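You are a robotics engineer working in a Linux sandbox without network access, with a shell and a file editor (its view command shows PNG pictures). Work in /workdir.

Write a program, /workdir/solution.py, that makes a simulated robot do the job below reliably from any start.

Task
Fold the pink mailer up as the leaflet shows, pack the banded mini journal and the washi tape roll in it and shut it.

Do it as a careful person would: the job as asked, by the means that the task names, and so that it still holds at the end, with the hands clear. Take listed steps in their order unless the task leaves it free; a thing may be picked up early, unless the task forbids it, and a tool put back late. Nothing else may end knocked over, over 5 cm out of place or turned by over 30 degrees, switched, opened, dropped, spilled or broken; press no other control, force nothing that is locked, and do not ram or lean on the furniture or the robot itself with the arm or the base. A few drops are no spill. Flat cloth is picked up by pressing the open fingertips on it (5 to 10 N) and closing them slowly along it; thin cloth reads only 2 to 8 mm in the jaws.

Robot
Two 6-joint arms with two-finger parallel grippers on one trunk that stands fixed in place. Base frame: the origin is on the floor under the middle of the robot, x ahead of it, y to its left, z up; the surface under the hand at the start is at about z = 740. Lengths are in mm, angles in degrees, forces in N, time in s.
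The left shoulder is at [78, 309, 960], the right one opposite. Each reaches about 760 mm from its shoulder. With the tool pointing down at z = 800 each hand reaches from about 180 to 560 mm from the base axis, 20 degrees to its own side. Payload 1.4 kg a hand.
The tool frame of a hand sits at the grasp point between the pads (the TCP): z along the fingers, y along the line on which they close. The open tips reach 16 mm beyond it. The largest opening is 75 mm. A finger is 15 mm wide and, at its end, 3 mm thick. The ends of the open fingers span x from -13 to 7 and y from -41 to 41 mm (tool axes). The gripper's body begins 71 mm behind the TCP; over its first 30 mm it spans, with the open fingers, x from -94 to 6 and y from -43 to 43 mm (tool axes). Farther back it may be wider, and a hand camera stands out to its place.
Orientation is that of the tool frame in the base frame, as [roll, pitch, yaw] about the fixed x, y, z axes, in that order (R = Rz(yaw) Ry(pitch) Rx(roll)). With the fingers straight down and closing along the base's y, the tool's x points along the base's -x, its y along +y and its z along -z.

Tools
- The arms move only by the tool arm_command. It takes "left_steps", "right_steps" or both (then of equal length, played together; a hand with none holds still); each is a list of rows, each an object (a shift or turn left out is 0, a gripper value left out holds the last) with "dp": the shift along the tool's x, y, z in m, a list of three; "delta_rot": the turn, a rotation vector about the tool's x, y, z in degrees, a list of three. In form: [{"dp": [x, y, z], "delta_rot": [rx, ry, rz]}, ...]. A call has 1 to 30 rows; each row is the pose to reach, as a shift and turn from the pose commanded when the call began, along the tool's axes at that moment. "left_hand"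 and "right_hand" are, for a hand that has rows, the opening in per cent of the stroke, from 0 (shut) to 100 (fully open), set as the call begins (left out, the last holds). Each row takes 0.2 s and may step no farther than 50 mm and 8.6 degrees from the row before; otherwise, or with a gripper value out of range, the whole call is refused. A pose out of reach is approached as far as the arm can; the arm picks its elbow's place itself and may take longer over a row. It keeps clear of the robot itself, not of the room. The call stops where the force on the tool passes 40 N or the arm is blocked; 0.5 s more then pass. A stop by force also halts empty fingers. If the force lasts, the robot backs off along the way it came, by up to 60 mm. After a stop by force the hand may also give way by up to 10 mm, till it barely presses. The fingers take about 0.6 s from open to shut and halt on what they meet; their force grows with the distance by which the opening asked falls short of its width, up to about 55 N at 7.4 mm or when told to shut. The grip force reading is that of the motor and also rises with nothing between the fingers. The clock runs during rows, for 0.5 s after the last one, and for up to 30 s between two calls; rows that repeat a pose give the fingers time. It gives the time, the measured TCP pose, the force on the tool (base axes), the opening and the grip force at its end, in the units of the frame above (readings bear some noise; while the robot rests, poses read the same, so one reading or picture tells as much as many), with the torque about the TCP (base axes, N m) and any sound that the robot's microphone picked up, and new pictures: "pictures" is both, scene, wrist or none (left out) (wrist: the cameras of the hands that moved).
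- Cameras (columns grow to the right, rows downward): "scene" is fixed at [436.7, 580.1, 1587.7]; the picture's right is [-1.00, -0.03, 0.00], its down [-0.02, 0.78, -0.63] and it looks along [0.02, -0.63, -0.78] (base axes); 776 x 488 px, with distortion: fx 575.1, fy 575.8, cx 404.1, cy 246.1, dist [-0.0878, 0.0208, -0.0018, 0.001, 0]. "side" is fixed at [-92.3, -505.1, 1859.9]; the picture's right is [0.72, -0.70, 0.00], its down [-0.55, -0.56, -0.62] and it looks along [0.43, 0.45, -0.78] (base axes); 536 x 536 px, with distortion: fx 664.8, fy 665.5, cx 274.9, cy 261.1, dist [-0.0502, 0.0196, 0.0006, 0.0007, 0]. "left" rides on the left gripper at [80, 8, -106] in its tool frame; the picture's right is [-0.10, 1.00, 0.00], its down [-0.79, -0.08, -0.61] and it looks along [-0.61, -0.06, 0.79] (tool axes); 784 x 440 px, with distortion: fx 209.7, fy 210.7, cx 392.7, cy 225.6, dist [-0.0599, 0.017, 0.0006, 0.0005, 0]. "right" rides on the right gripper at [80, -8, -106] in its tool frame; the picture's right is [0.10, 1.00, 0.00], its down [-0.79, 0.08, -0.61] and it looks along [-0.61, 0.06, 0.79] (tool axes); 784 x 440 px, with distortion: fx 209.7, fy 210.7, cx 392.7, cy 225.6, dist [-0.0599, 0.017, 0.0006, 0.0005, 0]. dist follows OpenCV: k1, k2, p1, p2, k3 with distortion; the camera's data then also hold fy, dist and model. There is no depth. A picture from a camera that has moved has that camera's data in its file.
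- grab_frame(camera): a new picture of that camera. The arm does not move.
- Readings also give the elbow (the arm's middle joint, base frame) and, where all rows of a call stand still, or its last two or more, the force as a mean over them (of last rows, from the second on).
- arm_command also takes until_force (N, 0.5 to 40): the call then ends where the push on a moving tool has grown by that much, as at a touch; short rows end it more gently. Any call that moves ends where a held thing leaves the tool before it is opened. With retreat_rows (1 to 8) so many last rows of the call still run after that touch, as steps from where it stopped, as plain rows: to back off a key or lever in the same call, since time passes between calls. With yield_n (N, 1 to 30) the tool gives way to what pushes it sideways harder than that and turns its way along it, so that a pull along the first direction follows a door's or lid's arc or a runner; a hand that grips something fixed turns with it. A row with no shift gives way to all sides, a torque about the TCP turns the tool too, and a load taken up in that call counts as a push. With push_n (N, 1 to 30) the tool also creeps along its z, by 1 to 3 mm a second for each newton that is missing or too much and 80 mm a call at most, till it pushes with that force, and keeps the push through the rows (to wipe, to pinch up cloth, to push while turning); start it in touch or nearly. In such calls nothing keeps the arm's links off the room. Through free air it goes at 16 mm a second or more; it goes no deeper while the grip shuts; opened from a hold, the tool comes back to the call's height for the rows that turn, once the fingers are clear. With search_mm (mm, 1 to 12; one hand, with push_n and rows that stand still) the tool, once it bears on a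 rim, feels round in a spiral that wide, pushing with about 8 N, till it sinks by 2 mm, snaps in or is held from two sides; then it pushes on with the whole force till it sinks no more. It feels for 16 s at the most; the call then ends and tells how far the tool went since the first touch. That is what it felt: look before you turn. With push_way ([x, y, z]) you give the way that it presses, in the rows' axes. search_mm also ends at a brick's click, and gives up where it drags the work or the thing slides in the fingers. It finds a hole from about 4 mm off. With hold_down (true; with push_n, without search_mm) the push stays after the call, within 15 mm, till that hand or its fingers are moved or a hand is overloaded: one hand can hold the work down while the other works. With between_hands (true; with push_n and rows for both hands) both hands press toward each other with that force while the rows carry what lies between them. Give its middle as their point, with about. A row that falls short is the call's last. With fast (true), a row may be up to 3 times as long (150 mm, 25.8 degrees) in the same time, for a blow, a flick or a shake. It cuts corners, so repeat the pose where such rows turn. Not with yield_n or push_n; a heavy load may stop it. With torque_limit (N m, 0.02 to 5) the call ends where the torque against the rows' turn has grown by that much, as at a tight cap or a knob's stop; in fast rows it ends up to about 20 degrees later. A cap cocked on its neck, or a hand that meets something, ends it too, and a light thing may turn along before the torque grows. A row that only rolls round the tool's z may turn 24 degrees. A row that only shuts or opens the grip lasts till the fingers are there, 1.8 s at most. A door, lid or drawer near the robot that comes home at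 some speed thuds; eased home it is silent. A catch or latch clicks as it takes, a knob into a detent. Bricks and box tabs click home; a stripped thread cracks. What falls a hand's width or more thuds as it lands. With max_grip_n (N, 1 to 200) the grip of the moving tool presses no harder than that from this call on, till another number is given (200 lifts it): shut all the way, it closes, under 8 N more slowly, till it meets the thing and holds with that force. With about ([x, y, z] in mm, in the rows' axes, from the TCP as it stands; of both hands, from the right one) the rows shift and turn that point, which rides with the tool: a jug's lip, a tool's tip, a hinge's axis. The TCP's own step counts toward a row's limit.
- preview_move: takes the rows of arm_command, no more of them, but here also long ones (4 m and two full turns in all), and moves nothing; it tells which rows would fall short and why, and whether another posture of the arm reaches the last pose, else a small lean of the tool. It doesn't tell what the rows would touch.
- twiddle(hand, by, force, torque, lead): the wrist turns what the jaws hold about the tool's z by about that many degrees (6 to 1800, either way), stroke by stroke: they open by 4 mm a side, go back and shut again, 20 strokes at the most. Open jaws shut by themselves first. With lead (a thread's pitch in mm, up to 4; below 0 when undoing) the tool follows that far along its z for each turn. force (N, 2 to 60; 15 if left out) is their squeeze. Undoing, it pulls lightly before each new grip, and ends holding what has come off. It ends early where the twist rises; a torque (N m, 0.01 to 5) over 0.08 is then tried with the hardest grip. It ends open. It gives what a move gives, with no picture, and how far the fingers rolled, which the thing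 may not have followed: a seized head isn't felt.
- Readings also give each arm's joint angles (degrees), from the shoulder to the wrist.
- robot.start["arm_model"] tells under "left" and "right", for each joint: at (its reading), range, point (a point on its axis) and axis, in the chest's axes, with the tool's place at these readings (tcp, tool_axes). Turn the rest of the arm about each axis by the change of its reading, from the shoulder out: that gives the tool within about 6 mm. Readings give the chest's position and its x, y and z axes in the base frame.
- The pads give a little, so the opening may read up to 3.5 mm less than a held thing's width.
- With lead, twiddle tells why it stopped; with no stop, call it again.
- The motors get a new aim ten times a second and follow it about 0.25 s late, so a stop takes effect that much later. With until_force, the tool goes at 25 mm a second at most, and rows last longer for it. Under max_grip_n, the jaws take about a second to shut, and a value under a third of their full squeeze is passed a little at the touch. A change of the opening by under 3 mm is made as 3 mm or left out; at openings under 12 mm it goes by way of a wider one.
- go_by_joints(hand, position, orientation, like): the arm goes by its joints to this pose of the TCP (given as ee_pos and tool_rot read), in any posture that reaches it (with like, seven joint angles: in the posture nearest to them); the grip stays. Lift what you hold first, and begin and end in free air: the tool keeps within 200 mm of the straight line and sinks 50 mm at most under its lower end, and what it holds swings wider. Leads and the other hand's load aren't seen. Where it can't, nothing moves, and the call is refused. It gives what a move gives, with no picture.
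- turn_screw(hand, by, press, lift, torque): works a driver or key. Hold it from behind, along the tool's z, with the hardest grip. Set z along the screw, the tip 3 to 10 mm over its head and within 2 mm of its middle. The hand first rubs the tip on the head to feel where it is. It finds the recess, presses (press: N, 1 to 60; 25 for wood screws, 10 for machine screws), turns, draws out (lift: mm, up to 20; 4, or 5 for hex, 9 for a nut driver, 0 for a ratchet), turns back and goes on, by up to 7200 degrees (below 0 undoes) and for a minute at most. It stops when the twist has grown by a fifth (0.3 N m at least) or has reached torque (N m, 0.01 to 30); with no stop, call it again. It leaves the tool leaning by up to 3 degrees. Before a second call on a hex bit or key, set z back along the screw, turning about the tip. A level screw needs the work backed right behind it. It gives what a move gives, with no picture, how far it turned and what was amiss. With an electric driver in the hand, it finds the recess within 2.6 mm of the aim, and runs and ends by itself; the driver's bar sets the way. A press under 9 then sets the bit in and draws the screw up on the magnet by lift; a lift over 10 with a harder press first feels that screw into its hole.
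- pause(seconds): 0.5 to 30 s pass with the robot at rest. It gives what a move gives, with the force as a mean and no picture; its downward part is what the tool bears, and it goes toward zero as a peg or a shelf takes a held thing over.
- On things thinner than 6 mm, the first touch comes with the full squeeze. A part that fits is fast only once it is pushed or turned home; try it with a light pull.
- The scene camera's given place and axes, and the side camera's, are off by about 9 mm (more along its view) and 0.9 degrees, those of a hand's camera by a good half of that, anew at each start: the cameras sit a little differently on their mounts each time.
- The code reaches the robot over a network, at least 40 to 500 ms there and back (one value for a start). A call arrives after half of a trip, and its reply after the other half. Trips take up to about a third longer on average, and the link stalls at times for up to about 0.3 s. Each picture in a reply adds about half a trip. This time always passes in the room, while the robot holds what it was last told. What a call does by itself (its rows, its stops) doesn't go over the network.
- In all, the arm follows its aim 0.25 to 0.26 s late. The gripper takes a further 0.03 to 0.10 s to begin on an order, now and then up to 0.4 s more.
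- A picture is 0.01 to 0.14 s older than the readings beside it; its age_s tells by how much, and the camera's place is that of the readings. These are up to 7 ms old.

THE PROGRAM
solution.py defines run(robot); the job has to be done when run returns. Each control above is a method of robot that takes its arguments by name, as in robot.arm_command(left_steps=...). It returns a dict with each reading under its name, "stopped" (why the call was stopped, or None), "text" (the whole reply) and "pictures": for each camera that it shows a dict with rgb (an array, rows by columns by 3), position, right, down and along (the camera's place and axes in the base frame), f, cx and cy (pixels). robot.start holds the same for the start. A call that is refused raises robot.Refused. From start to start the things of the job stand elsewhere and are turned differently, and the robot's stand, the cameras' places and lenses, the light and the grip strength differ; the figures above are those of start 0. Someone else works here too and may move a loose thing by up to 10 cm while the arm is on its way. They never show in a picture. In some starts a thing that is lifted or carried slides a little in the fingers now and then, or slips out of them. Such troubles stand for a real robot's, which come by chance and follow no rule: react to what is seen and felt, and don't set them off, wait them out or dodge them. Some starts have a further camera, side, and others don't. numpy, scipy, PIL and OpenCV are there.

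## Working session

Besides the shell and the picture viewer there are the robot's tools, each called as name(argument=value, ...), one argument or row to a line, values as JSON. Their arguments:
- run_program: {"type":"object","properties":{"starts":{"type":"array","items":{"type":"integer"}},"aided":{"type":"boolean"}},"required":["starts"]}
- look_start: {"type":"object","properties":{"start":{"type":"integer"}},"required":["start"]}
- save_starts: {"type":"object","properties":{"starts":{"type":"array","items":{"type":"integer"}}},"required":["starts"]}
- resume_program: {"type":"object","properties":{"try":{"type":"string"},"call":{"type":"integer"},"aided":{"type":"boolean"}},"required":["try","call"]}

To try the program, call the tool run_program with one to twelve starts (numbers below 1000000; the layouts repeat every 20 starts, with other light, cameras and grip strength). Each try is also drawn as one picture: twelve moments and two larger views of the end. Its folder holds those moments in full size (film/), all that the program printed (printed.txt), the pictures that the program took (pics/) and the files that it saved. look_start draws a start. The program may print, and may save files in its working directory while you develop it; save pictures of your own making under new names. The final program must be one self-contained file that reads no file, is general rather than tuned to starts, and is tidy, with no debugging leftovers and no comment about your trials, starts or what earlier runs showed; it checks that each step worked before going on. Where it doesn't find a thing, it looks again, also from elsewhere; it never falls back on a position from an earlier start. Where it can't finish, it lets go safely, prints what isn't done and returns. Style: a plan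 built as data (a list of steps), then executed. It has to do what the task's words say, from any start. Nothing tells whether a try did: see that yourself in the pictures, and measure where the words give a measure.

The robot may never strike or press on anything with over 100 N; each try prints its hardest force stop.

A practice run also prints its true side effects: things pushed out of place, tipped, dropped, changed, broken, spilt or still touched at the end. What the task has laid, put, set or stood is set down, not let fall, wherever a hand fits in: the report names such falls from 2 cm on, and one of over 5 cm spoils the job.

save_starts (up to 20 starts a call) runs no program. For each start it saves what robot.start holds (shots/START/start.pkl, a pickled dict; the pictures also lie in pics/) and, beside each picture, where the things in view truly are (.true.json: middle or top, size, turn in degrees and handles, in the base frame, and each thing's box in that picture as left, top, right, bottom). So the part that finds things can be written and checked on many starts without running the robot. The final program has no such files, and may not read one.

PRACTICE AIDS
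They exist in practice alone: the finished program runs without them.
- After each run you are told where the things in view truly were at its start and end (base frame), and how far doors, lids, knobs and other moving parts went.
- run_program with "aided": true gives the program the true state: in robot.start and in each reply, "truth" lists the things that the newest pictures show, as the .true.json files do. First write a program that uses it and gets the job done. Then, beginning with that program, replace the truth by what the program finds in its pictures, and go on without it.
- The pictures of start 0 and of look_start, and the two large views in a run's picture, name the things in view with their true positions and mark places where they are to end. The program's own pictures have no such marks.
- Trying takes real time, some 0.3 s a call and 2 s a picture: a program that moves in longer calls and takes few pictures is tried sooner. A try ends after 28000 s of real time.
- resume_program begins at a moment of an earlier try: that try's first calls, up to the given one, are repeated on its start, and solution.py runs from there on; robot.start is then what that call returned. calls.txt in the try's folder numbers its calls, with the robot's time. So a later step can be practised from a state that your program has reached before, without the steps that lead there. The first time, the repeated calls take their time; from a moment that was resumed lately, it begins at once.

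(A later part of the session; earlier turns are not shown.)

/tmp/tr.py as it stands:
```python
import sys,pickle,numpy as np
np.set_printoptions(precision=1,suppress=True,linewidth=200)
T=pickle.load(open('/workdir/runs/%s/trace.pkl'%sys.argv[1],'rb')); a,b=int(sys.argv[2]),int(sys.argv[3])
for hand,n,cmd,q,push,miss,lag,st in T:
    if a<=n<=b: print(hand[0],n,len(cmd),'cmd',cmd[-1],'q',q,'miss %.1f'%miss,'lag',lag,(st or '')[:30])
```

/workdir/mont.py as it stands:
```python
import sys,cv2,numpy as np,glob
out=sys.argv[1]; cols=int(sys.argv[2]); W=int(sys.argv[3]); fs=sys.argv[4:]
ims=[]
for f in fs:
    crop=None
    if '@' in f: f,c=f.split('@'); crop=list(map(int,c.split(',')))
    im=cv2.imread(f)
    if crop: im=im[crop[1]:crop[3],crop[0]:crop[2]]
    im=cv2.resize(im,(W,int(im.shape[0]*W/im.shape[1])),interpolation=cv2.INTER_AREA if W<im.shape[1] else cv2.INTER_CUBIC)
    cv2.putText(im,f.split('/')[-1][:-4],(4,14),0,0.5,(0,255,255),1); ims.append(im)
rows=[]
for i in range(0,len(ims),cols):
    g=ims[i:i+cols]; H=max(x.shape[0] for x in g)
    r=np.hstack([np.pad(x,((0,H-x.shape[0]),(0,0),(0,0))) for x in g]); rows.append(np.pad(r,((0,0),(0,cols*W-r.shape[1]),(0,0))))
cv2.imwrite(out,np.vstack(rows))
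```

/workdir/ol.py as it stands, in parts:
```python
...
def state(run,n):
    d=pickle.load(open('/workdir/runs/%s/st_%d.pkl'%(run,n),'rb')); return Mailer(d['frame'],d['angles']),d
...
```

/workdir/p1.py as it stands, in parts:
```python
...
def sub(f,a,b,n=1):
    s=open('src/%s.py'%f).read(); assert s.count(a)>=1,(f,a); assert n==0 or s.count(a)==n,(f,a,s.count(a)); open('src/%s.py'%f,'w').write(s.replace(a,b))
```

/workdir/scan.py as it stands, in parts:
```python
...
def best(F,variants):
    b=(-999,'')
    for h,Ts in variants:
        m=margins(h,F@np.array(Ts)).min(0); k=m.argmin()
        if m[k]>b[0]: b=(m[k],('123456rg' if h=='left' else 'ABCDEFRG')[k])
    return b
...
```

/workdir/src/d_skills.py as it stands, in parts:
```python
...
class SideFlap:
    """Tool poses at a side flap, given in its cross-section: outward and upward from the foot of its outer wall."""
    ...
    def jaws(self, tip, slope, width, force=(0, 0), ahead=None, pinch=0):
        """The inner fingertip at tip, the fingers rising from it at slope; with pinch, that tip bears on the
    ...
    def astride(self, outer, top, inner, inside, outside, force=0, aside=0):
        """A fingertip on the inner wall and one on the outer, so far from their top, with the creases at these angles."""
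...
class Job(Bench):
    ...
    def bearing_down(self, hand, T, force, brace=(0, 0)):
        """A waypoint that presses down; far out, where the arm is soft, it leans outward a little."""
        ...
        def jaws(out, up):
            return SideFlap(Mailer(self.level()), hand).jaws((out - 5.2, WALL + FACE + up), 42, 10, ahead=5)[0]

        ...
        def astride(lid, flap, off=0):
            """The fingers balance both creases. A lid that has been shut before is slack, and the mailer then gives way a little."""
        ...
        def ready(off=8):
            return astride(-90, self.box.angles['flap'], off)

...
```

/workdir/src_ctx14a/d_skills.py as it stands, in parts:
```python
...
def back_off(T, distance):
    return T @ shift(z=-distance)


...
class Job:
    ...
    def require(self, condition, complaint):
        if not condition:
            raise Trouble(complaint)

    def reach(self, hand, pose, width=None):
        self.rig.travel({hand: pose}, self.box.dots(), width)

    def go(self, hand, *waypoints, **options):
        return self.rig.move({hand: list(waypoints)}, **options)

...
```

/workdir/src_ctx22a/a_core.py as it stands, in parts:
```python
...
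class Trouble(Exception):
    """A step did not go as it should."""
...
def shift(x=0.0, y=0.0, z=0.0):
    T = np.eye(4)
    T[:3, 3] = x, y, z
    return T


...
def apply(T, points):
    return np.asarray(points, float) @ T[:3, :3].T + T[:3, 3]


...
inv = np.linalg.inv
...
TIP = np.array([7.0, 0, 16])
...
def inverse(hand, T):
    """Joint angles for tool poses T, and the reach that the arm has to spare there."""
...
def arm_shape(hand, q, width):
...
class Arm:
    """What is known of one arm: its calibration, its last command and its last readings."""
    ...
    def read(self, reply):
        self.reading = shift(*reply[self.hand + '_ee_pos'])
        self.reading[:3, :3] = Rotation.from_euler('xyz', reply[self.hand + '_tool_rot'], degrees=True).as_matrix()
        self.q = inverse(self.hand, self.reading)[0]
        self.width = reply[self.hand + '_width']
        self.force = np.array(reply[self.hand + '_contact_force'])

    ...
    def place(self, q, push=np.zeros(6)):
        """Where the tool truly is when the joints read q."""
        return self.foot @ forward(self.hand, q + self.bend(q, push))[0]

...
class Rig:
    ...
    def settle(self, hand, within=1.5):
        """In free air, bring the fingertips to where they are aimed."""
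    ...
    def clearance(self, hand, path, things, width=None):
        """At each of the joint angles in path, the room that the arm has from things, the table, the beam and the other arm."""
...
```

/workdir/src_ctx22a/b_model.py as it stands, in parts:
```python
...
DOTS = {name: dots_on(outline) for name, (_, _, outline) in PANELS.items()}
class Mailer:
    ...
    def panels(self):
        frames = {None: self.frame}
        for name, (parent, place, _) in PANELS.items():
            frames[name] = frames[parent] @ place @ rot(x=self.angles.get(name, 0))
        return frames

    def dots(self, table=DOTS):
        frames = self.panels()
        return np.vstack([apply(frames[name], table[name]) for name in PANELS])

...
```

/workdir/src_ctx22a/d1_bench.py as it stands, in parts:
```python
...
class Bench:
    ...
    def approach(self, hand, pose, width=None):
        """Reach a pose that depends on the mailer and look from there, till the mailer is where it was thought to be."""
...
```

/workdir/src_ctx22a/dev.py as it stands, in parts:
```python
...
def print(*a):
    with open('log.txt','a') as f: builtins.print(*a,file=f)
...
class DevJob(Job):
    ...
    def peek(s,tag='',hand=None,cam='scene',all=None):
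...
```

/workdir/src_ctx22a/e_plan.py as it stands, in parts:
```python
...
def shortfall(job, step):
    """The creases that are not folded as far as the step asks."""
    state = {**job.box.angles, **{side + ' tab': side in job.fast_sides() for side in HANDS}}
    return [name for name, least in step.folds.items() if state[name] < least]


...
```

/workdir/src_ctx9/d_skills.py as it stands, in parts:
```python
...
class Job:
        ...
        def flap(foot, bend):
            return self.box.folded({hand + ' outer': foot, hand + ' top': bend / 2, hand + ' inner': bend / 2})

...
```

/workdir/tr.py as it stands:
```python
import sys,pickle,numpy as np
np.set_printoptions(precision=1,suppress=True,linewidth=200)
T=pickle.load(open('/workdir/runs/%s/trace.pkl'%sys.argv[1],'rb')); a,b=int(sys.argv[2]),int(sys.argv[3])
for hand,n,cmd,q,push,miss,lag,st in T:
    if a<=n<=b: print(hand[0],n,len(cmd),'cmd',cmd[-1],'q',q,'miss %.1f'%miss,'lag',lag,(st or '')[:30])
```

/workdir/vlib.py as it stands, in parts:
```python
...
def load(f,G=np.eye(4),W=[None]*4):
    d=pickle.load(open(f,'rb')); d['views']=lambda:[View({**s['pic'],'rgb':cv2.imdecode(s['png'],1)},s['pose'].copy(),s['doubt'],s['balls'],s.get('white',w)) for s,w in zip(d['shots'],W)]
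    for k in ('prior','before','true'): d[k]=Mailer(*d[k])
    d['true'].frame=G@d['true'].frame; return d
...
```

View /workdir/v/m.png

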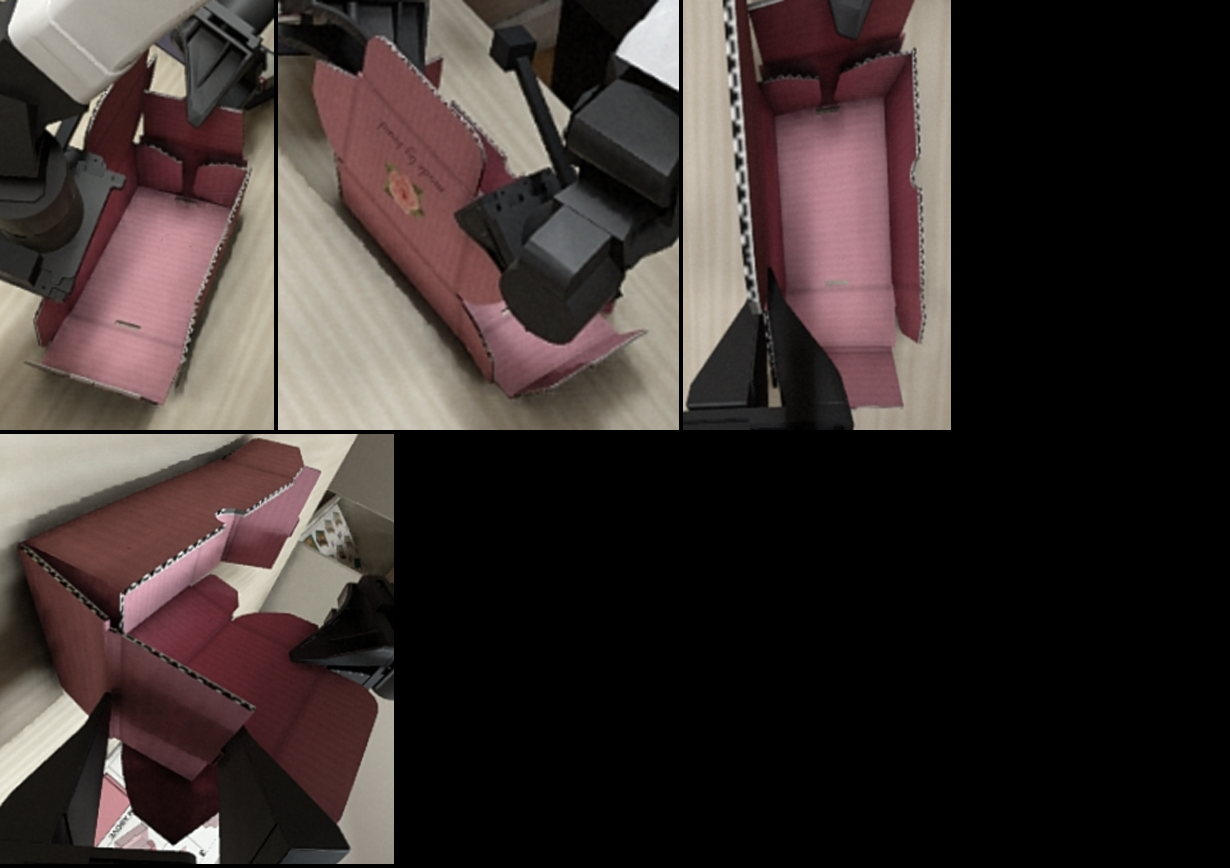

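```bash
cd /workdir && cp src/d_skills.py /tmp/d_keep.py && python3 - <<'E'
from p1 import sub
sub('d_skills', """        self.go(hand, ready, speed=60)
        self.rig.settle(hand)
""", """        self.peek('before', hand, 'scene side left right', all=['back', 'lid', 'right wing', 'right outer', 'right top', 'right inner'])
        self.go(hand, ready, speed=60)
        self.rig.settle(hand)
        self.peek('ready', hand, 'scene side left right', all=['back', 'lid', 'right wing', 'right outer', 'right top', 'right inner'])
        for row in [(55, 70, 14, 42, 20, 1, 35), (55, 70, 14, 42, 20, 1, 20), (55, 70, 14, 42, 20, 1, 10), (57, 70, 14, 42, 20, 1), (70, 70, 14, 42, 20, 1)]:
            self.go(hand, flap.astride(*row)[0], speed=50)
            self.peek(str(row), hand, 'scene side left right', all=['back', 'lid', 'right wing', 'right outer', 'right top', 'right inner'])
        raise Trouble('x')
""")
E
./go.sh 148_start81 293 roll roll roll "CHEAT=False
ATTEMPTS=1
Job.regroup=lambda s:None"; cp /tmp/d_keep.py src/d_skills.py
```

```text
(no output)
```

resume_program(
  try="148_start81",
  call=293,
  aided=true,
)

```text
start 81: the program ran to its end; ended at 671 s after 58 calls; force stops 0; side effects: mailer lid is still touched; mailer left dust is still touched; mailer right roll is still touched; picture: runs/149_start81/film.png
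truly, at the start (base frame, mm): pink mailer middle [373.0, 236.0, 741.0], turned -127.0 degrees; banded mini journal middle [391.0, -110.0, 752.0], turned 63.0 degrees; pink mailer inside top [377.0, 234.0, 743.0], turned -127.0 degrees; washi tape roll middle [473.0, -158.0, 752.0], turned -121.0 degrees; pink mailer front wall middle [309.0, 285.0, 741.0], turned to 0.0 degrees (shut 90.0, open 0.0); pink mailer left front ear middle [375.0, 370.0, 741.0], turned to -0.0 degrees (shut 90.0, open 0.0); pink mailer left outer wall middle [444.0, 330.0, 741.0], turned to -0.0 degrees (shut 90.0, open 0.0); pink mailer back wall middle [438.0, 188.0, 741.0], turned to -0.0 degrees (shut 90.0, open 0.0); pink mailer right front ear middle [246.0, 198.0, 741.0], turned to -0.0 degrees (shut 90.0, open 0.0); pink mailer right outer wall middle [303.0, 142.0, 741.0], turned to -0.0 degrees (shut 90.0, open 0.0); pink mailer left wall top middle [463.0, 356.0, 741.0], turned to -0.0 degrees (shut 90.0, open 0.0); pink mailer left back ear middle [501.0, 275.0, 741.0], turned to 0.0 degrees (shut 90.0, open 0.0); pink mailer right wall top middle [283.0, 117.0, 741.0], turned to -0.0 degrees (shut 90.0, open 0.0); pink mailer right back ear middle [372.0, 103.0, 741.0], turned to 0.0 degrees (shut 90.0, open 0.0); pink mailer left inner wall middle [482.0, 381.0, 741.0], turned to -0.0 degrees (shut 90.0, open 0.0); pink mailer right inner wall middle [264.0, 91.0, 741.0], turned to 0.0 degrees (shut 90.0, open 0.0)
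truly, at the end (base frame, mm): pink mailer middle [389.0, 213.0, 742.0], turned -89.0 degrees; banded mini journal middle [391.0, -110.0, 752.0], turned 63.0 degrees; pink mailer inside top [393.0, 213.0, 743.0], turned -89.0 degrees; washi tape roll middle [473.0, -158.0, 752.0], turned -121.0 degrees; pink mailer right inner wall middle [392.0, 85.0, 808.0], turned to -10.1 degrees (shut 90.0, open 0.0); pink mailer right wall top middle [392.0, 78.0, 777.0], turned to 78.6 degrees (shut 90.0, open 0.0); pink mailer left lid wing middle [429.0, 311.0, 849.0], turned to 2.4 degrees (shut 90.0, open 0.0); pink mailer right outer wall middle [391.0, 100.0, 758.0], turned to 34.2 degrees (shut 90.0, open 0.0); pink mailer right front ear middle [359.0, 124.0, 771.0], turned to 80.9 degrees (shut 90.0, open 0.0); pink mailer right lid wing middle [434.0, 115.0, 849.0], turned to -1.8 degrees (shut 90.0, open 0.0); pink mailer right back ear middle [419.0, 127.0, 769.0], turned to 86.4 degrees (shut 90.0, open 0.0); pink mailer lid middle [432.0, 213.0, 849.0], turned to 7.8 degrees (shut 90.0, open 0.0); pink mailer tuck flap middle [420.0, 213.0, 923.0], turned to 0.1 degrees (shut 90.0, open 0.0); pink mailer left back ear middle [441.0, 321.0, 769.0], turned to -7.3 degrees (shut 90.0, open 0.0); pink mailer back wall middle [440.0, 213.0, 771.0], turned to 91.3 degrees (shut 90.0, open 0.0); pink mailer front wall middle [336.0, 212.0, 770.0], turned to 85.1 degrees (shut 90.0, open 0.0)
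truly, parts that move: pink mailer front wall turns from 90 (shut) to 0 (open) degrees: 0 at the start, 0 to 143.1 on the way, 85.1 at the end; pink mailer left front ear turns from 90 (shut) to 0 (open) degrees: -0 at the start, -19.2 to 0.2 on the way, -7.5 at the end; pink mailer left outer wall turns from 90 (shut) to 0 (open) degrees: -0 at the start, -5.5 to 6.9 on the way, 0.8 at the end; pink mailer back wall turns from 90 (shut) to 0 (open) degrees: -0 at the start, -0.5 to 91.4 on the way, 91.3 at the end; pink mailer right front ear turns from 90 (shut) to 0 (open) degrees: -0 at the start, -16.7 to 135.9 on the way, 80.9 at the end; pink mailer right outer wall turns from 90 (shut) to 0 (open) degrees: -0 at the start, -0.3 to 90.7 on the way, 34.2 at the end; pink mailer left wall top turns from 90 (shut) to 0 (open) degrees: -0 at the start, -0 to 87.9 on the way, 44.4 at the end; pink mailer left back ear turns from 90 (shut) to 0 (open) degrees: 0 at the start, -20.5 to 0 on the way, -7.3 at the end
LEFT roll ['roll'] 0 cheats 0 clicks 85s
```

```bash
cd /workdir && cat runs/149_start81/log.txt | cut -c1-200; ls runs/149_start81/pics | grep right.png | tail -8 | tr '\n' ' '
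```

```text
  299 look 2 lid   
  306 look 2 li   
  settle miss 4
  314 front front=93(76) rfe=88(82) ri=8(11) off [ 3 -5  1  0  0  0] | err [-1.1 -5.1  1.7] F [ 2.7 -2.6 -0.5] w 0.0
  route lack -0 [-1.  26.1 39.1 86.6] [ 34.3  39.5  62.3 224.5]
  320 before back=89 lid=8 rw=-1 ro=14 rt=37 ri=8 off [ 3 -2  1  0  0  0] | err [ 1.2 -0.4  0.9] F [0.5 0.8 0.9] w 57.2
  326 ready back=89 lid=8 rw=-1 ro=14 rt=37 ri=8 off [ 3 -2  1  0  0  0] | err [-0.1 -0.2 -0.7] F [ 0.8 -1.9  1.3] w 57.2
  331 (55, 70, 14, 42, 20, 1, 35) back=89 lid=8 rw=-1 ro=27 rt=51 ri=11 off [ 2 -3  0  0  0  0] | err [-1.5 -0.2  4.3] F [ 2.2 -1.8  1.2] w 57.2
  336 (55, 70, 14, 42, 20, 1, 20) back=90 lid=8 rw=-1 ro=32 rt=62 ri=6 off [-2 -1  0  0  0  0] | err [4.3 2.1 8.6] F [ 6.8 -1.1  3.6] w 57.4
  341 (55, 70, 14, 42, 20, 1, 10) back=91 lid=7 rw=-2 ro=37 rt=61 ri=2 off [-5  0  0  0  0 -1] | err [ 6.6  5.  13. ] F [ 9.9 -1.5  5.2] w 57.4
  346 (57, 70, 14, 42, 20, 1) back=91 lid=8 rw=-2 ro=37 rt=66 ri=-3 off [-10   2   0   0   0  -1] | err [12.8  7.5 11.5] F [14.5 -1.4  7.1] w 57.2
  351 (70, 70, 14, 42, 20, 1) back=91 lid=8 rw=-2 ro=34 rt=79 ri=-10 off [-14   4   0   0   0  -1] | err [15.7  9.8  4.6] F [12.9 -2.9  7.2] w 57.4
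roll: x
MARK 351 TROUBLE roll t=669 [378 200 -88   0   0   0] front=85 back=89 lid=9 lfe=-8 lbe=-8 lt=47 li=10 rfe=82 rbe=88 ro=49 rt=40 ri=11
350_right.png 364_right.png 370_right.png 375_right.png 380_right.png 385_right.png 390_right.png 395_right.png 
```

```bash
cd /workdir && ls runs/149_start81/pics | grep png | sort -n | tail -42 | head -22 | tr '\n' ' '; python3 tr.py 149_start81 300 320 | cut -c1-130; ls runs/149_start81/film
```

```text
337_right.png 340_scene.png 341_side.png 342_left.png 343_right.png 347_scene.png 348_side.png 349_left.png 350_right.png 358_scene.png 361_scene.png 362_side.png 363_left.png 364_right.png 367_scene.png 368_side.png 369_left.png 370_right.png 372_scene.png 373_side.png 374_left.png 375_right.png l 300 29 cmd [-16.2  45.4  64.5  79.2  60.5  71. ] q [-16.3  45.1  65.   78.8  60.4  70.9] miss 0.8 lag [ 0.  0. -0.  0.  0.  0.] 
l 301 6 cmd [-12.1  45.7  76.   65.7  60.   75.5] q [-12.1  45.3  76.2  65.8  60.2  75.5] miss 1.0 lag [ 0.2  0.6 -0.8  0.7  0.2  
l 302 9 cmd [-13.6  34.3  93.9  60.4  61.9  73.8] q [-13.6  34.   94.   60.2  59.6  74. ] miss 3.7 lag [ 0.2  0.6 -0.8  0.7  0.2  
l 307 2 cmd [-15.5  24.8 107.9  46.5  56.8  71.7] q [-15.5  25.4 107.7  47.4  57.   71.7] miss 2.2 lag [ 0.2  0.6 -0.8  0.7  0.2  
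l 308 2 cmd [-15.5  26.8 109.1  45.8  63.8  71.2] q [-15.5  25.2 108.2  46.9  57.8  71.3] miss 2.8 lag [ 0.2  0.6 -0.8  0.7  0.2  
r 309 27 cmd [ 67.5  48.8  78.9  26.8  97.  -32.8] q [ 67.3  48.1  80.2  26.4  96.8 -32.8] miss 4.3 lag [ 0.  0. -0.  0.  0.  0.] 
r 310 1 cmd [ 67.8  49.9  76.9  27.3  97.3 -32.7] q [ 67.7  49.4  77.7  26.8  97.1 -32.7] miss 6.0 lag [ 0.3  1.1 -2.   0.6  0.3  
r 311 1 cmd [ 67.7  49.5  78.   27.3  97.3 -32.8] q [ 67.7  49.4  78.3  26.8  97.  -32.8] miss 2.9 lag [ 0.2  0.6 -1.   0.5  0.3  
r 312 1 cmd [ 67.6  49.   78.5  27.2  97.3 -32.7] q [ 67.5  49.3  78.8  26.9  97.1 -32.8] miss 4.1 lag [ 0.   0.2 -0.4  0.5  0.3  
r 313 9 cmd [ 64.1  51.4  72.5  30.   96.4 -35.9] q [ 64.8  51.   72.9  30.4  95.9 -35.1] miss 5.5 lag [ 0.   0.2 -0.4  0.5  0.3  
r 315 8 cmd [ 67.6  49.   78.5  27.2  97.3 -32.7] q [ 67.6  49.5  78.6  27.2  97.1 -32.7] miss 5.1 lag [ 0.   0.2 -0.4  0.5  0.3  
r 316 30 cmd [ 24.1  38.9 129.3 -39.9  39.7  51.4] q [ 24.   38.6 129.2 -39.1  39.4  50.8] miss 1.5 lag [ 0.  0. -0.  0.  0.  0.] 
00_0s.png
01_45s.png
02_71s.png
03_106s.png
04_150s.png
05_217s.png
06_278s.png
07_438s.png
08_594s.png
09_653s.png
10_661s.png
11_671s.png
```

```bash
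cd /workdir/runs/149_start81/pics && python3 ../../../mont.py ../../../v/m.png 3 420 347_scene.png 358_scene.png 361_scene.png 349_left.png 363_left.png 364_right.png
```

```text
(no output)
```

View /workdir/v/m.png

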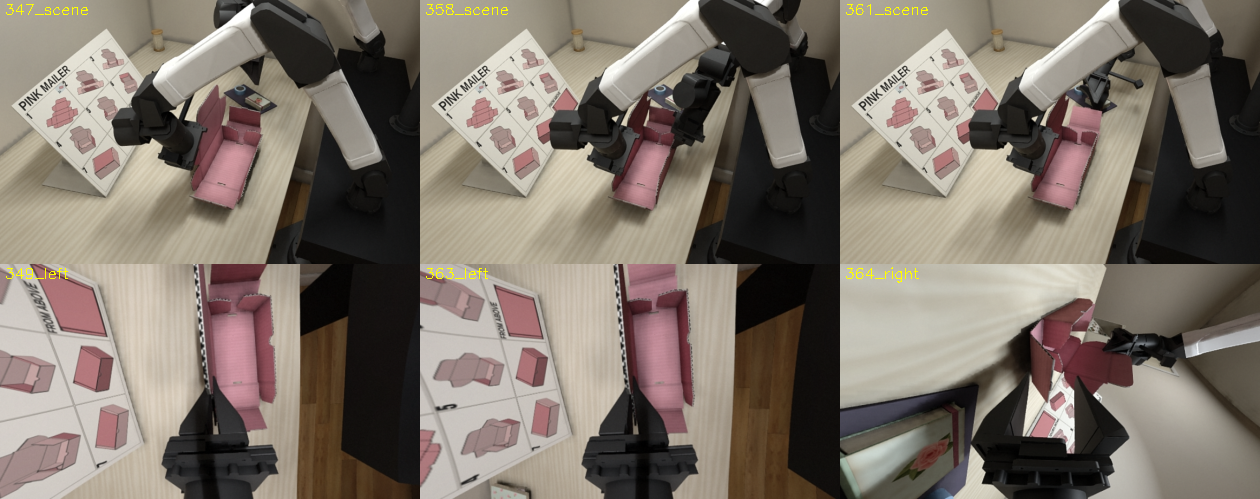

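```bash
cd /workdir && cat > t5.py <<'E'
exec(open('ol.py').read())
box,d=state('149_start81',351)
T=pickle.load(open('runs/149_start81/trace.pkl','rb'))
arm=Arm.__new__(Arm); arm.__dict__.update(d['right'])
cmd=[r for r in T if r[1]==316][0][2]
P=box.panels(); fl=cKDTree(np.vstack([apply(P[n],DOTS[n]) for n in ('right outer','right top','right inner')])); al=cKDTree(box.dots())
for k,q in enumerate(cmd):
    Tt=arm.place(q); qq=inverse('right',Tt)[0]; b=arm_shape('right',qq,57); dd=fl.query(b[:,:3])[0]-b[:,3]; i=dd.argmin()
    print(k,q.round(),'tip',apply(inv(box.frame)@Tt,TIP).round(),'flap %.0f'%dd[i],'ball',apply(inv(Tt),b[i,:3]).round(),'all %.0f'%(al.query(b[:,:3])[0]-b[:,3]).min())
E
python3 t5.py
```

```text
0 [ 66.  43.  85.  26.  97. -34.] tip [ 66. -80.  58.] flap 42 ball [ -1. -36. -39.] all 10
1 [ 65.  38.  91.  26.  96. -35.] tip [ 88. -80.  74.] flap 25 ball [  3. -32. -13.] all 25
2 [ 64.  32.  96.  26.  95. -36.] tip [111. -82.  88.] flap 10 ball [  5. -30.   7.] all 10
3 [ 61.  27. 103.  23.  93. -35.] tip [138. -81.  93.] flap 13 ball [ -9. -30.   7.] all 13
4 [ 59.  27. 105.  21.  90. -32.] tip [141. -78.  85.] flap 12 ball [-18. -31.  -0.] all 12
5 [ 57.  27. 106.  19.  88. -29.] tip [144. -75.  79.] flap 14 ball [-18. -31.  -0.] all 14
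6 [ 55.  28. 107.  17.  85. -26.] tip [147. -72.  73.] flap 15 ball [-31. -32. -13.] all 15
7 [ 53.  28. 108.  15.  83. -23.] tip [150. -69.  67.] flap 19 ball [-31. -33. -13.] all 19
8 [ 51.  28. 109.  13.  80. -20.] tip [153. -67.  63.] flap 24 ball [-44. -35. -26.] all 24
9 [ 49.  28. 110.  11.  78. -17.] tip [156. -64.  58.] flap 29 ball [-44. -34. -26.] all 29
10 [ 47.  29. 112.   9.  76. -14.] tip [159. -62.  55.] flap 29 ball [-44.  34. -26.] all 29
11 [ 46.  29. 113.   7.  73. -11.] tip [163. -59.  52.] flap 25 ball [-44.  34. -26.] all 25
12 [ 44.  29. 114.   5.  71.  -8.] tip [166. -57.  50.] flap 23 ball [-44.  35. -26.] all 23
13 [ 42.  30. 115.   3.  68.  -5.] tip [169. -54.  48.] flap 24 ball [-44.  35. -26.] all 24
14 [ 40.  30. 116.   1.  66.  -2.] tip [173. -52.  47.] flap 29 ball [-44.  34. -26.] all 29
15 [ 38.  30. 117.  -1.  64.   1.] tip [177. -50.  47.] flap 33 ball [-9. 31.  7.] all 33
16 [ 36.  30. 118.  -3.  61.   4.] tip [181. -48.  47.] flap 35 ball [-0. 30. 14.] all 35
17 [ 34.  31. 120.  -5.  59.   7.] tip [185. -46.  47.] flap 39 ball [-1. 30. 14.] all 39
18 [ 32.  31. 121.  -7.  56.  10.] tip [189. -44.  49.] flap 43 ball [-1. 30. 14.] all 43
19 [ 31.  31. 122.  -9.  54.  13.] tip [194. -42.  50.] flap 49 ball [-0. 30. 14.] all 49
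20 [ 29.  31. 123. -11.  51.  16.] tip [199. -41.  52.] flap 55 ball [-0. 30. 14.] all 55
21 [ 27.  31. 124. -13.  49.  19.] tip [204. -39.  55.] flap 61 ball [-0. 30. 15.] all 61
22 [ 25.  32. 126. -15.  47.  21.] tip [210. -38.  58.] flap 68 ball [-0. 30. 14.] all 68
23 [ 23.  32. 127. -17.  44.  24.] tip [216. -37.  62.] flap 76 ball [ 5. 30. 14.] all 76
24 [ 21.  32. 128. -19.  42.  27.] tip [222. -36.  66.] flap 84 ball [ 5. 30. 14.] all 84
25 [ 19.  32. 129. -21.  39.  30.] tip [228. -36.  70.] flap 92 ball [ 5. 30. 14.] all 92
26 [ 17.  33. 130. -23.  37.  33.] tip [235. -35.  74.] flap 100 ball [ 6. 30. 14.] all 100
27 [ 16.  33. 131. -25.  35.  36.] tip [242. -35.  79.] flap 109 ball [ 6. 30. 15.] all 109
28 [ 20.  37. 131. -35.  37.  46.] tip [211. -33.  76.] flap 79 ball [ 5. 30. 14.] all 79
29 [ 24.  39. 129. -40.  40.  51.] tip [184. -33.  72.] flap 52 ball [ 5. 30. 15.] all 52
```

```bash
cd /workdir && python3 - <<'E'
from p1 import sub
sub('d_skills', """        self.go('right', finger(start, off=20), speed=20)
""", """        self.go('right', finger(start, off=12), speed=20)
        self.go('right', shift(z=20) @ finger(start, off=42)[0])
""")
sub('d_skills', """        flap, arm = SideFlap(self.box, hand), self.rig[hand]
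        slant = sum(self.box.angles[hand + part] for part in (' outer', ' top', ' inner'))
        (ready, _), width = flap.astride(55, 70, 14, 42, 20, aside=45 + 1.6 * max(0, 105 - slant))
        self.reach(hand, back_off(ready, 35), width)
        self.go(hand, ready, speed=60)
""", """        def ready():
            slant = sum(self.box.angles[hand + part] for part in (' outer', ' top', ' inner'))
            (pose, _), width = SideFlap(self.box, hand).astride(55, 70, 14, 42, 20, aside=45 + 1.6 * np.clip(105 - slant, 0, 20))
            return pose, width

        self.approach(hand, lambda: back_off(ready()[0], 35), ready()[1])
        require(self.box.angles[hand + ' outer'] > 33, 'the %s side wall has sunk' % hand)
        flap, arm = SideFlap(self.box, hand), self.rig[hand]
        self.go(hand, ready()[0], speed=60)
""")
sub('d_skills', '''        """Push a rolled wall all the way down from above."""
        def finger(height):
            return SideFlap(self.box, hand).jaws((-6, height), 90, 3, ahead=15)[0]

        self.go(hand, finger(72), width=3, speed=40, dwell=3)
        self.rig.settle(hand, 1)
        self.go(hand, finger(58), self.bearing_down(hand, finger(59), 16.5), speed=14, dwell=3)
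        self.peek('pressed', hand, all=['front', 'back', hand + ' outer', hand + ' top', hand + ' inner'])  #dev
        self.go(hand, finger(63), finger(90), speed=50)
''', '''        """Push a rolled wall all the way down from above; if its top pries the fingertips apart, again with them shut."""
        def finger(height):
            return SideFlap(self.box, hand).jaws((-4.5 - width / 2, height), 90, width, ahead=15)[0]

        for width in (3, 0):
            self.go(hand, finger(72), width=width, speed=40, dwell=3)
            self.rig.settle(hand, 1)
            self.go(hand, finger(58), self.bearing_down(hand, finger(59), 16.5), speed=14, dwell=3)
            self.peek('pressed', hand, all=['front', 'back', hand + ' outer', hand + ' top', hand + ' inner'])  #dev
            pried = self.rig[hand].width > width + 1.5
            self.go(hand, finger(61), width=18 if pried else width, speed=50, dwell=3 * pried)
            self.go(hand, finger(90), speed=50)
            if not pried:
                break
''')
sub('a_core', """            wanted = np.minimum(18, np.minimum(first + gone / 2, last + (gone[-1] - gone) / 2))
            lack = (wanted - self.clearance(hand, path, things, width)).max()
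""", """            wanted = np.minimum(20, np.minimum(first + gone, last + gone[-1] - gone))
            lack = np.linalg.norm(np.maximum(0, wanted - self.clearance(hand, path, things, width)))
""")
sub('a_core', "            if lack <= 0:\n", "            if lack < 1:\n")
sub('a_core', "(best[0] > 0 or min(*first, *last) < 0) and", "(best[0] > 3 or min(*first, *last) < 0) and")
sub('e_plan', "            del waiting[0]\n", "            waiting = [step for step in plan[plan.index(waiting[0]) + 1:] if step in waiting or shortfall(job, step)]\n")
E
grep -n "def jaws" -A9 src/d_skills.py | sed -n 1,12p
```

```text
74:    def jaws(self, tip, slope, width, force=(0, 0), ahead=None, pinch=0):
75-        """The inner fingertip at tip, the fingers rising from it at slope; with pinch, that tip bears on the
76-        inner wall's foot and the other finger on the outer wall's top."""
77-        pad = TIP + [0, self.side * width / 2, 0]
78-        turn = upright(slope, np.interp(slope, [25, 50], [10, 31]), self.side)
79-        ahead = ahead or np.interp(tip[1], [10, 45], [16, 27])
80-        T, push = pushing(self.frame @ tip_at((self.side * ahead, *tip), turn, pad[1]), self.frame[:3, :3] @ (0, *force), pad)
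81-        return T, push + np.r_[0, 0, 0, self.frame[:3, 0] * 45 * pinch]
82-
83-    def astride(self, outer, top, inner, inside, outside, force=0, aside=0):
--
257:        def jaws(out, up):
```

```bash
cd /workdir && cat go.sh fin.sh && wc -l src/* && ./go.sh - 0 survey end "" "CHEAT=False" && python3 -c "import ast;ast.parse(open('solution.py').read())" && wc solution.py
```

```text
#!/bin/sh
# go.sh TRY CALL first last [PEEK steps] [extra python]
cd /workdir
if [ "$1" = "-" ]; then st=None; else st="('$1',$2)"; fi
printf "PEEK='$5'\n$6\ndef run(robot): play(robot,$st,'$3','$4')\n" > e.py; ./mk.sh e.py
#!/bin/sh
# builds the final solution.py
cd /workdir; cat src/head.py src/a_core.py src/b_model.py src/c_vision.py src/c2_eyes.py src/c3_push.py src/d1_bench.py src/d_skills.py src/e_plan.py | grep -v '#dev *$' > solution.py; python3 -c "import solution"; grep -n 'peek\|mark(\|#dev\|print(' solution.py; wc -l solution.py
   430 src/a_core.py
   128 src/b_model.py
    95 src/c2_eyes.py
    76 src/c3_push.py
   438 src/c_vision.py
   182 src/d1_bench.py
   871 src/d_skills.py
   108 src/dev.py
    95 src/e_plan.py
     6 src/head.py
    19 src/old_nick.py
    44 src/old_pry.py
    41 src/old_shut.py
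   212 src/old_skills4.py
  2745 total
  2426  15252 126950 solution.py
```

run_program(
  starts=[81,84,95,96,97,98,72,23,20,80,82,89],
  aided=true,
)

```text
start 81: the program ran to its end; ended at 1464 s after 757 calls; force stops 0; side effects: none; picture: runs/150_start81/film.png
truly, at the start (base frame, mm): pink mailer middle [373.0, 236.0, 741.0], turned -127.0 degrees; banded mini journal middle [391.0, -110.0, 752.0], turned 63.0 degrees; pink mailer inside top [377.0, 234.0, 743.0], turned -127.0 degrees; washi tape roll middle [473.0, -158.0, 752.0], turned -121.0 degrees; pink mailer front wall middle [309.0, 285.0, 741.0], turned to 0.0 degrees (shut 90.0, open 0.0); pink mailer left front ear middle [375.0, 370.0, 741.0], turned to -0.0 degrees (shut 90.0, open 0.0); pink mailer left outer wall middle [444.0, 330.0, 741.0], turned to -0.0 degrees (shut 90.0, open 0.0); pink mailer back wall middle [438.0, 188.0, 741.0], turned to -0.0 degrees (shut 90.0, open 0.0); pink mailer right front ear middle [246.0, 198.0, 741.0], turned to -0.0 degrees (shut 90.0, open 0.0); pink mailer right outer wall middle [303.0, 142.0, 741.0], turned to -0.0 degrees (shut 90.0, open 0.0); pink mailer left wall top middle [463.0, 356.0, 741.0], turned to -0.0 degrees (shut 90.0, open 0.0); pink mailer left back ear middle [501.0, 275.0, 741.0], turned to 0.0 degrees (shut 90.0, open 0.0); pink mailer right wall top middle [283.0, 117.0, 741.0], turned to -0.0 degrees (shut 90.0, open 0.0); pink mailer right back ear middle [372.0, 103.0, 741.0], turned to 0.0 degrees (shut 90.0, open 0.0); pink mailer left inner wall middle [482.0, 381.0, 741.0], turned to -0.0 degrees (shut 90.0, open 0.0); pink mailer right inner wall middle [264.0, 91.0, 741.0], turned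 to 0.0 degrees (shut 90.0, open 0.0)
truly, at the end (base frame, mm): pink mailer middle [408.0, 87.0, 741.0], turned -90.0 degrees; pink mailer lid middle [409.0, 87.0, 797.0], turned to 91.5 degrees (shut 90.0, open 0.0); pink mailer right wall top middle [409.0, 2.0, 799.0], turned to 92.3 degrees (shut 90.0, open 0.0); pink mailer front wall middle [356.0, 86.0, 770.0], turned to 89.3 degrees (shut 90.0, open 0.0); pink mailer tuck flap middle [360.0, 87.0, 769.0], turned to 88.1 degrees (shut 90.0, open 0.0); pink mailer right lid wing middle [410.0, 11.0, 776.0], turned to 94.3 degrees (shut 90.0, open 0.0); pink mailer right front ear middle [379.0, 1.0, 769.0], turned to 89.4 degrees (shut 90.0, open 0.0); pink mailer right inner wall middle [409.0, 5.0, 771.0], turned to 87.0 degrees (shut 90.0, open 0.0); pink mailer right outer wall middle [409.0, -2.0, 771.0], turned to 89.5 degrees (shut 90.0, open 0.0); pink mailer back wall middle [459.0, 87.0, 771.0], turned to 91.2 degrees (shut 90.0, open 0.0); pink mailer left wall top middle [408.0, 172.0, 799.0], turned to 94.1 degrees (shut 90.0, open 0.0); pink mailer left lid wing middle [409.0, 164.0, 776.0], turned to 89.0 degrees (shut 90.0, open 0.0); pink mailer left inner wall middle [408.0, 168.0, 771.0], turned to 85.1 degrees (shut 90.0, open 0.0); pink mailer left outer wall middle [408.0, 175.0, 771.0], turned to 89.5 degrees (shut 90.0, open 0.0); order board middle [425.0, -130.0, 742.0], turned 59.0 degrees; mailer leaflet middle [764.0, 236.0, 873.0], turned -80.0 degrees
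truly, parts that move: pink mailer front wall turns from 90 (shut) to 0 (open) degrees: 0 at the start, 0 to 142.8 on the way, 89.3 at the end; pink mailer left front ear turns from 90 (shut) to 0 (open) degrees: -0 at the start, -18.4 to 142.8 on the way, 89.4 at the end; pink mailer left outer wall turns from 90 (shut) to 0 (open) degrees: -0 at the start, -2.4 to 90.4 on the way, 89.5 at the end; pink mailer back wall turns from 90 (shut) to 0 (open) degrees: -0 at the start, -0.7 to 91.3 on the way, 91.2 at the end; pink mailer right front ear turns from 90 (shut) to 0 (open) degrees: -0 at the start, -16 to 135.1 on the way, 89.4 at the end; pink mailer right outer wall turns from 90 (shut) to 0 (open) degrees: -0 at the start, -0 to 91.1 on the way, 89.5 at the end; pink mailer left wall top turns from 90 (shut) to 0 (open) degrees: -0 at the start, -0 to 99.2 on the way, 94.1 at the end; pink mailer left back ear turns from 90 (shut) to 0 (open) degrees: 0 at the start, -20.3 to 143.1 on the way, 89.9 at the end
done [] 0 cheats 2 clicks 1177s

start 84: the program ran to its end; ended at 1196 s after 825 calls; force stops 0; side effects: none; picture: runs/150_start84/film.png
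truly, at the start (base frame, mm): pink mailer middle [291.0, 91.0, 741.0], turned -105.0 degrees; banded mini journal middle [354.0, -211.0, 752.0], turned 8.0 degrees; pink mailer inside top [295.0, 90.0, 743.0], turned -105.0 degrees; washi tape roll middle [361.0, -305.0, 752.0], turned -176.0 degrees; pink mailer back wall middle [369.0, 71.0, 741.0], turned to -0.0 degrees (shut 90.0, open 0.0); order board middle [357.0, -251.0, 742.0], turned 4.0 degrees; pink mailer left outer wall middle [321.0, 205.0, 741.0], turned to -0.0 degrees (shut 90.0, open 0.0); pink mailer left back ear middle [395.0, 175.0, 741.0], turned to 0.0 degrees (shut 90.0, open 0.0); pink mailer front wall middle [214.0, 112.0, 741.0], turned to 0.0 degrees (shut 90.0, open 0.0); pink mailer left wall top middle [329.0, 236.0, 741.0], turned to -0.0 degrees (shut 90.0, open 0.0); pink mailer left front ear middle [242.0, 215.0, 741.0], turned to -0.0 degrees (shut 90.0, open 0.0); pink mailer lid middle [445.0, 51.0, 741.0], turned to -0.0 degrees (shut 90.0, open 0.0); pink mailer right inner wall middle [245.0, -84.0, 741.0], turned to -0.0 degrees (shut 90.0, open 0.0); pink mailer right outer wall middle [261.0, -22.0, 741.0], turned to -0.0 degrees (shut 90.0, open 0.0); pink mailer right back ear middle [340.0, -33.0, 741.0], turned to 0.0 degrees (shut 90.0, open 0.0); pink mailer right lid wing middle [421.0, -44.0, 741.0], turned to 0.0 degrees (shut 90.0, open 0.0)
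truly, at the end (base frame, mm): pink mailer middle [394.0, 92.0, 741.0], turned -91.0 degrees; pink mailer lid middle [394.0, 92.0, 797.0], turned to 91.5 degrees (shut 90.0, open 0.0); pink mailer right wall top middle [393.0, 7.0, 800.0], turned to 84.9 degrees (shut 90.0, open 0.0); pink mailer front wall middle [342.0, 93.0, 770.0], turned to 89.3 degrees (shut 90.0, open 0.0); pink mailer tuck flap middle [345.0, 93.0, 769.0], turned to 88.1 degrees (shut 90.0, open 0.0); pink mailer right lid wing middle [394.0, 15.0, 776.0], turned to 90.7 degrees (shut 90.0, open 0.0); pink mailer right front ear middle [364.0, 7.0, 769.0], turned to 89.4 degrees (shut 90.0, open 0.0); pink mailer right inner wall middle [393.0, 10.0, 772.0], turned to 94.3 degrees (shut 90.0, open 0.0); pink mailer right outer wall middle [393.0, 3.0, 771.0], turned to 89.5 degrees (shut 90.0, open 0.0); pink mailer back wall middle [445.0, 91.0, 771.0], turned to 91.2 degrees (shut 90.0, open 0.0); pink mailer left wall top middle [395.0, 177.0, 799.0], turned to 93.7 degrees (shut 90.0, open 0.0); pink mailer left lid wing middle [396.0, 169.0, 776.0], turned to 88.9 degrees (shut 90.0, open 0.0); pink mailer left inner wall middle [395.0, 173.0, 771.0], turned to 85.6 degrees (shut 90.0, open 0.0); pink mailer left outer wall middle [395.0, 180.0, 771.0], turned to 89.5 degrees (shut 90.0, open 0.0); order board middle [357.0, -251.0, 742.0], turned 4.0 degrees; mailer leaflet middle [717.0, 126.0, 873.0], turned -92.0 degrees
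truly, parts that move: pink mailer back wall turns from 90 (shut) to 0 (open) degrees: -0 at the start, -1.3 to 143.7 on the way, 91.2 at the end; pink mailer left outer wall turns from 90 (shut) to 0 (open) degrees: -0 at the start, -2.8 to 90.4 on the way, 89.5 at the end; pink mailer left back ear turns from 90 (shut) to 0 (open) degrees: 0 at the start, -20.4 to 145 on the way, 90 at the end; pink mailer front wall turns from 90 (shut) to 0 (open) degrees: 0 at the start, 0 to 143.3 on the way, 89.3 at the end; pink mailer left wall top turns from 90 (shut) to 0 (open) degrees: -0 at the start, -0.1 to 96.4 on the way, 93.7 at the end; pink mailer left front ear turns from 90 (shut) to 0 (open) degrees: -0 at the start, -19.6 to 143 on the way, 89.4 at the end; pink mailer lid turns from 90 (shut) to 0 (open) degrees: -0 at the start, -13.4 to 91.5 on the way, 91.5 at the end; pink mailer right inner wall turns from 90 (shut) to 0 (open) degrees: -0 at the start, -0 to 112.4 on the way, 94.3 at the end
done ['roll2'] 0 cheats 2 clicks 1118s

start 95: the program ran to its end; ended at 1276 s after 753 calls; force stops 0; side effects: none; picture: runs/150_start95/film.png
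truly, at the start (base frame, mm): pink mailer middle [297.0, 228.0, 741.0], turned -97.0 degrees; banded mini journal middle [347.0, -95.0, 752.0], turned -21.0 degrees; pink mailer inside top [301.0, 227.0, 743.0], turned -97.0 degrees; washi tape roll middle [307.0, -181.0, 752.0], turned 155.0 degrees; order board middle [331.0, -131.0, 742.0], turned -25.0 degrees; pink mailer back wall middle [377.0, 219.0, 741.0], turned to -0.0 degrees (shut 90.0, open 0.0); pink mailer right inner wall middle [277.0, 48.0, 741.0], turned to -0.0 degrees (shut 90.0, open 0.0); pink mailer right wall top middle [280.0, 79.0, 741.0], turned to -0.0 degrees (shut 90.0, open 0.0); pink mailer right back ear middle [364.0, 112.0, 741.0], turned to 0.0 degrees (shut 90.0, open 0.0); pink mailer front wall middle [218.0, 237.0, 741.0], turned to 0.0 degrees (shut 90.0, open 0.0); pink mailer right outer wall middle [284.0, 111.0, 741.0], turned to -0.0 degrees (shut 90.0, open 0.0); pink mailer left back ear middle [388.0, 326.0, 741.0], turned to 0.0 degrees (shut 90.0, open 0.0); pink mailer lid middle [456.0, 210.0, 741.0], turned to -0.0 degrees (shut 90.0, open 0.0); pink mailer left outer wall middle [311.0, 345.0, 741.0], turned to -0.0 degrees (shut 90.0, open 0.0); pink mailer right front ear middle [206.0, 130.0, 741.0], turned to -0.0 degrees (shut 90.0, open 0.0); pink mailer right lid wing middle [445.0, 112.0, 741.0], turned to 0.0 degrees (shut 90.0, open 0.0)
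truly, at the end (base frame, mm): pink mailer lid middle [399.0, 95.0, 797.0], turned to 91.5 degrees (shut 90.0, open 0.0); pink mailer right wall top middle [399.0, 10.0, 800.0], turned to 89.2 degrees (shut 90.0, open 0.0); pink mailer front wall middle [347.0, 95.0, 770.0], turned to 89.3 degrees (shut 90.0, open 0.0); pink mailer tuck flap middle [350.0, 95.0, 769.0], turned to 88.1 degrees (shut 90.0, open 0.0); pink mailer right lid wing middle [400.0, 19.0, 776.0], turned to 92.2 degrees (shut 90.0, open 0.0); pink mailer right front ear middle [369.0, 10.0, 769.0], turned to 89.4 degrees (shut 90.0, open 0.0); pink mailer right inner wall middle [399.0, 14.0, 771.0], turned to 90.1 degrees (shut 90.0, open 0.0); pink mailer right outer wall middle [399.0, 6.0, 771.0], turned to 89.5 degrees (shut 90.0, open 0.0); pink mailer back wall middle [450.0, 95.0, 771.0], turned to 91.2 degrees (shut 90.0, open 0.0); pink mailer left wall top middle [399.0, 180.0, 799.0], turned to 94.6 degrees (shut 90.0, open 0.0); pink mailer left lid wing middle [400.0, 172.0, 776.0], turned to 88.9 degrees (shut 90.0, open 0.0); pink mailer left inner wall middle [399.0, 176.0, 771.0], turned to 84.7 degrees (shut 90.0, open 0.0); pink mailer left outer wall middle [399.0, 184.0, 771.0], turned to 89.5 degrees (shut 90.0, open 0.0); order board middle [331.0, -131.0, 742.0], turned -25.0 degrees; mailer leaflet middle [741.0, 261.0, 873.0], turned -94.0 degrees
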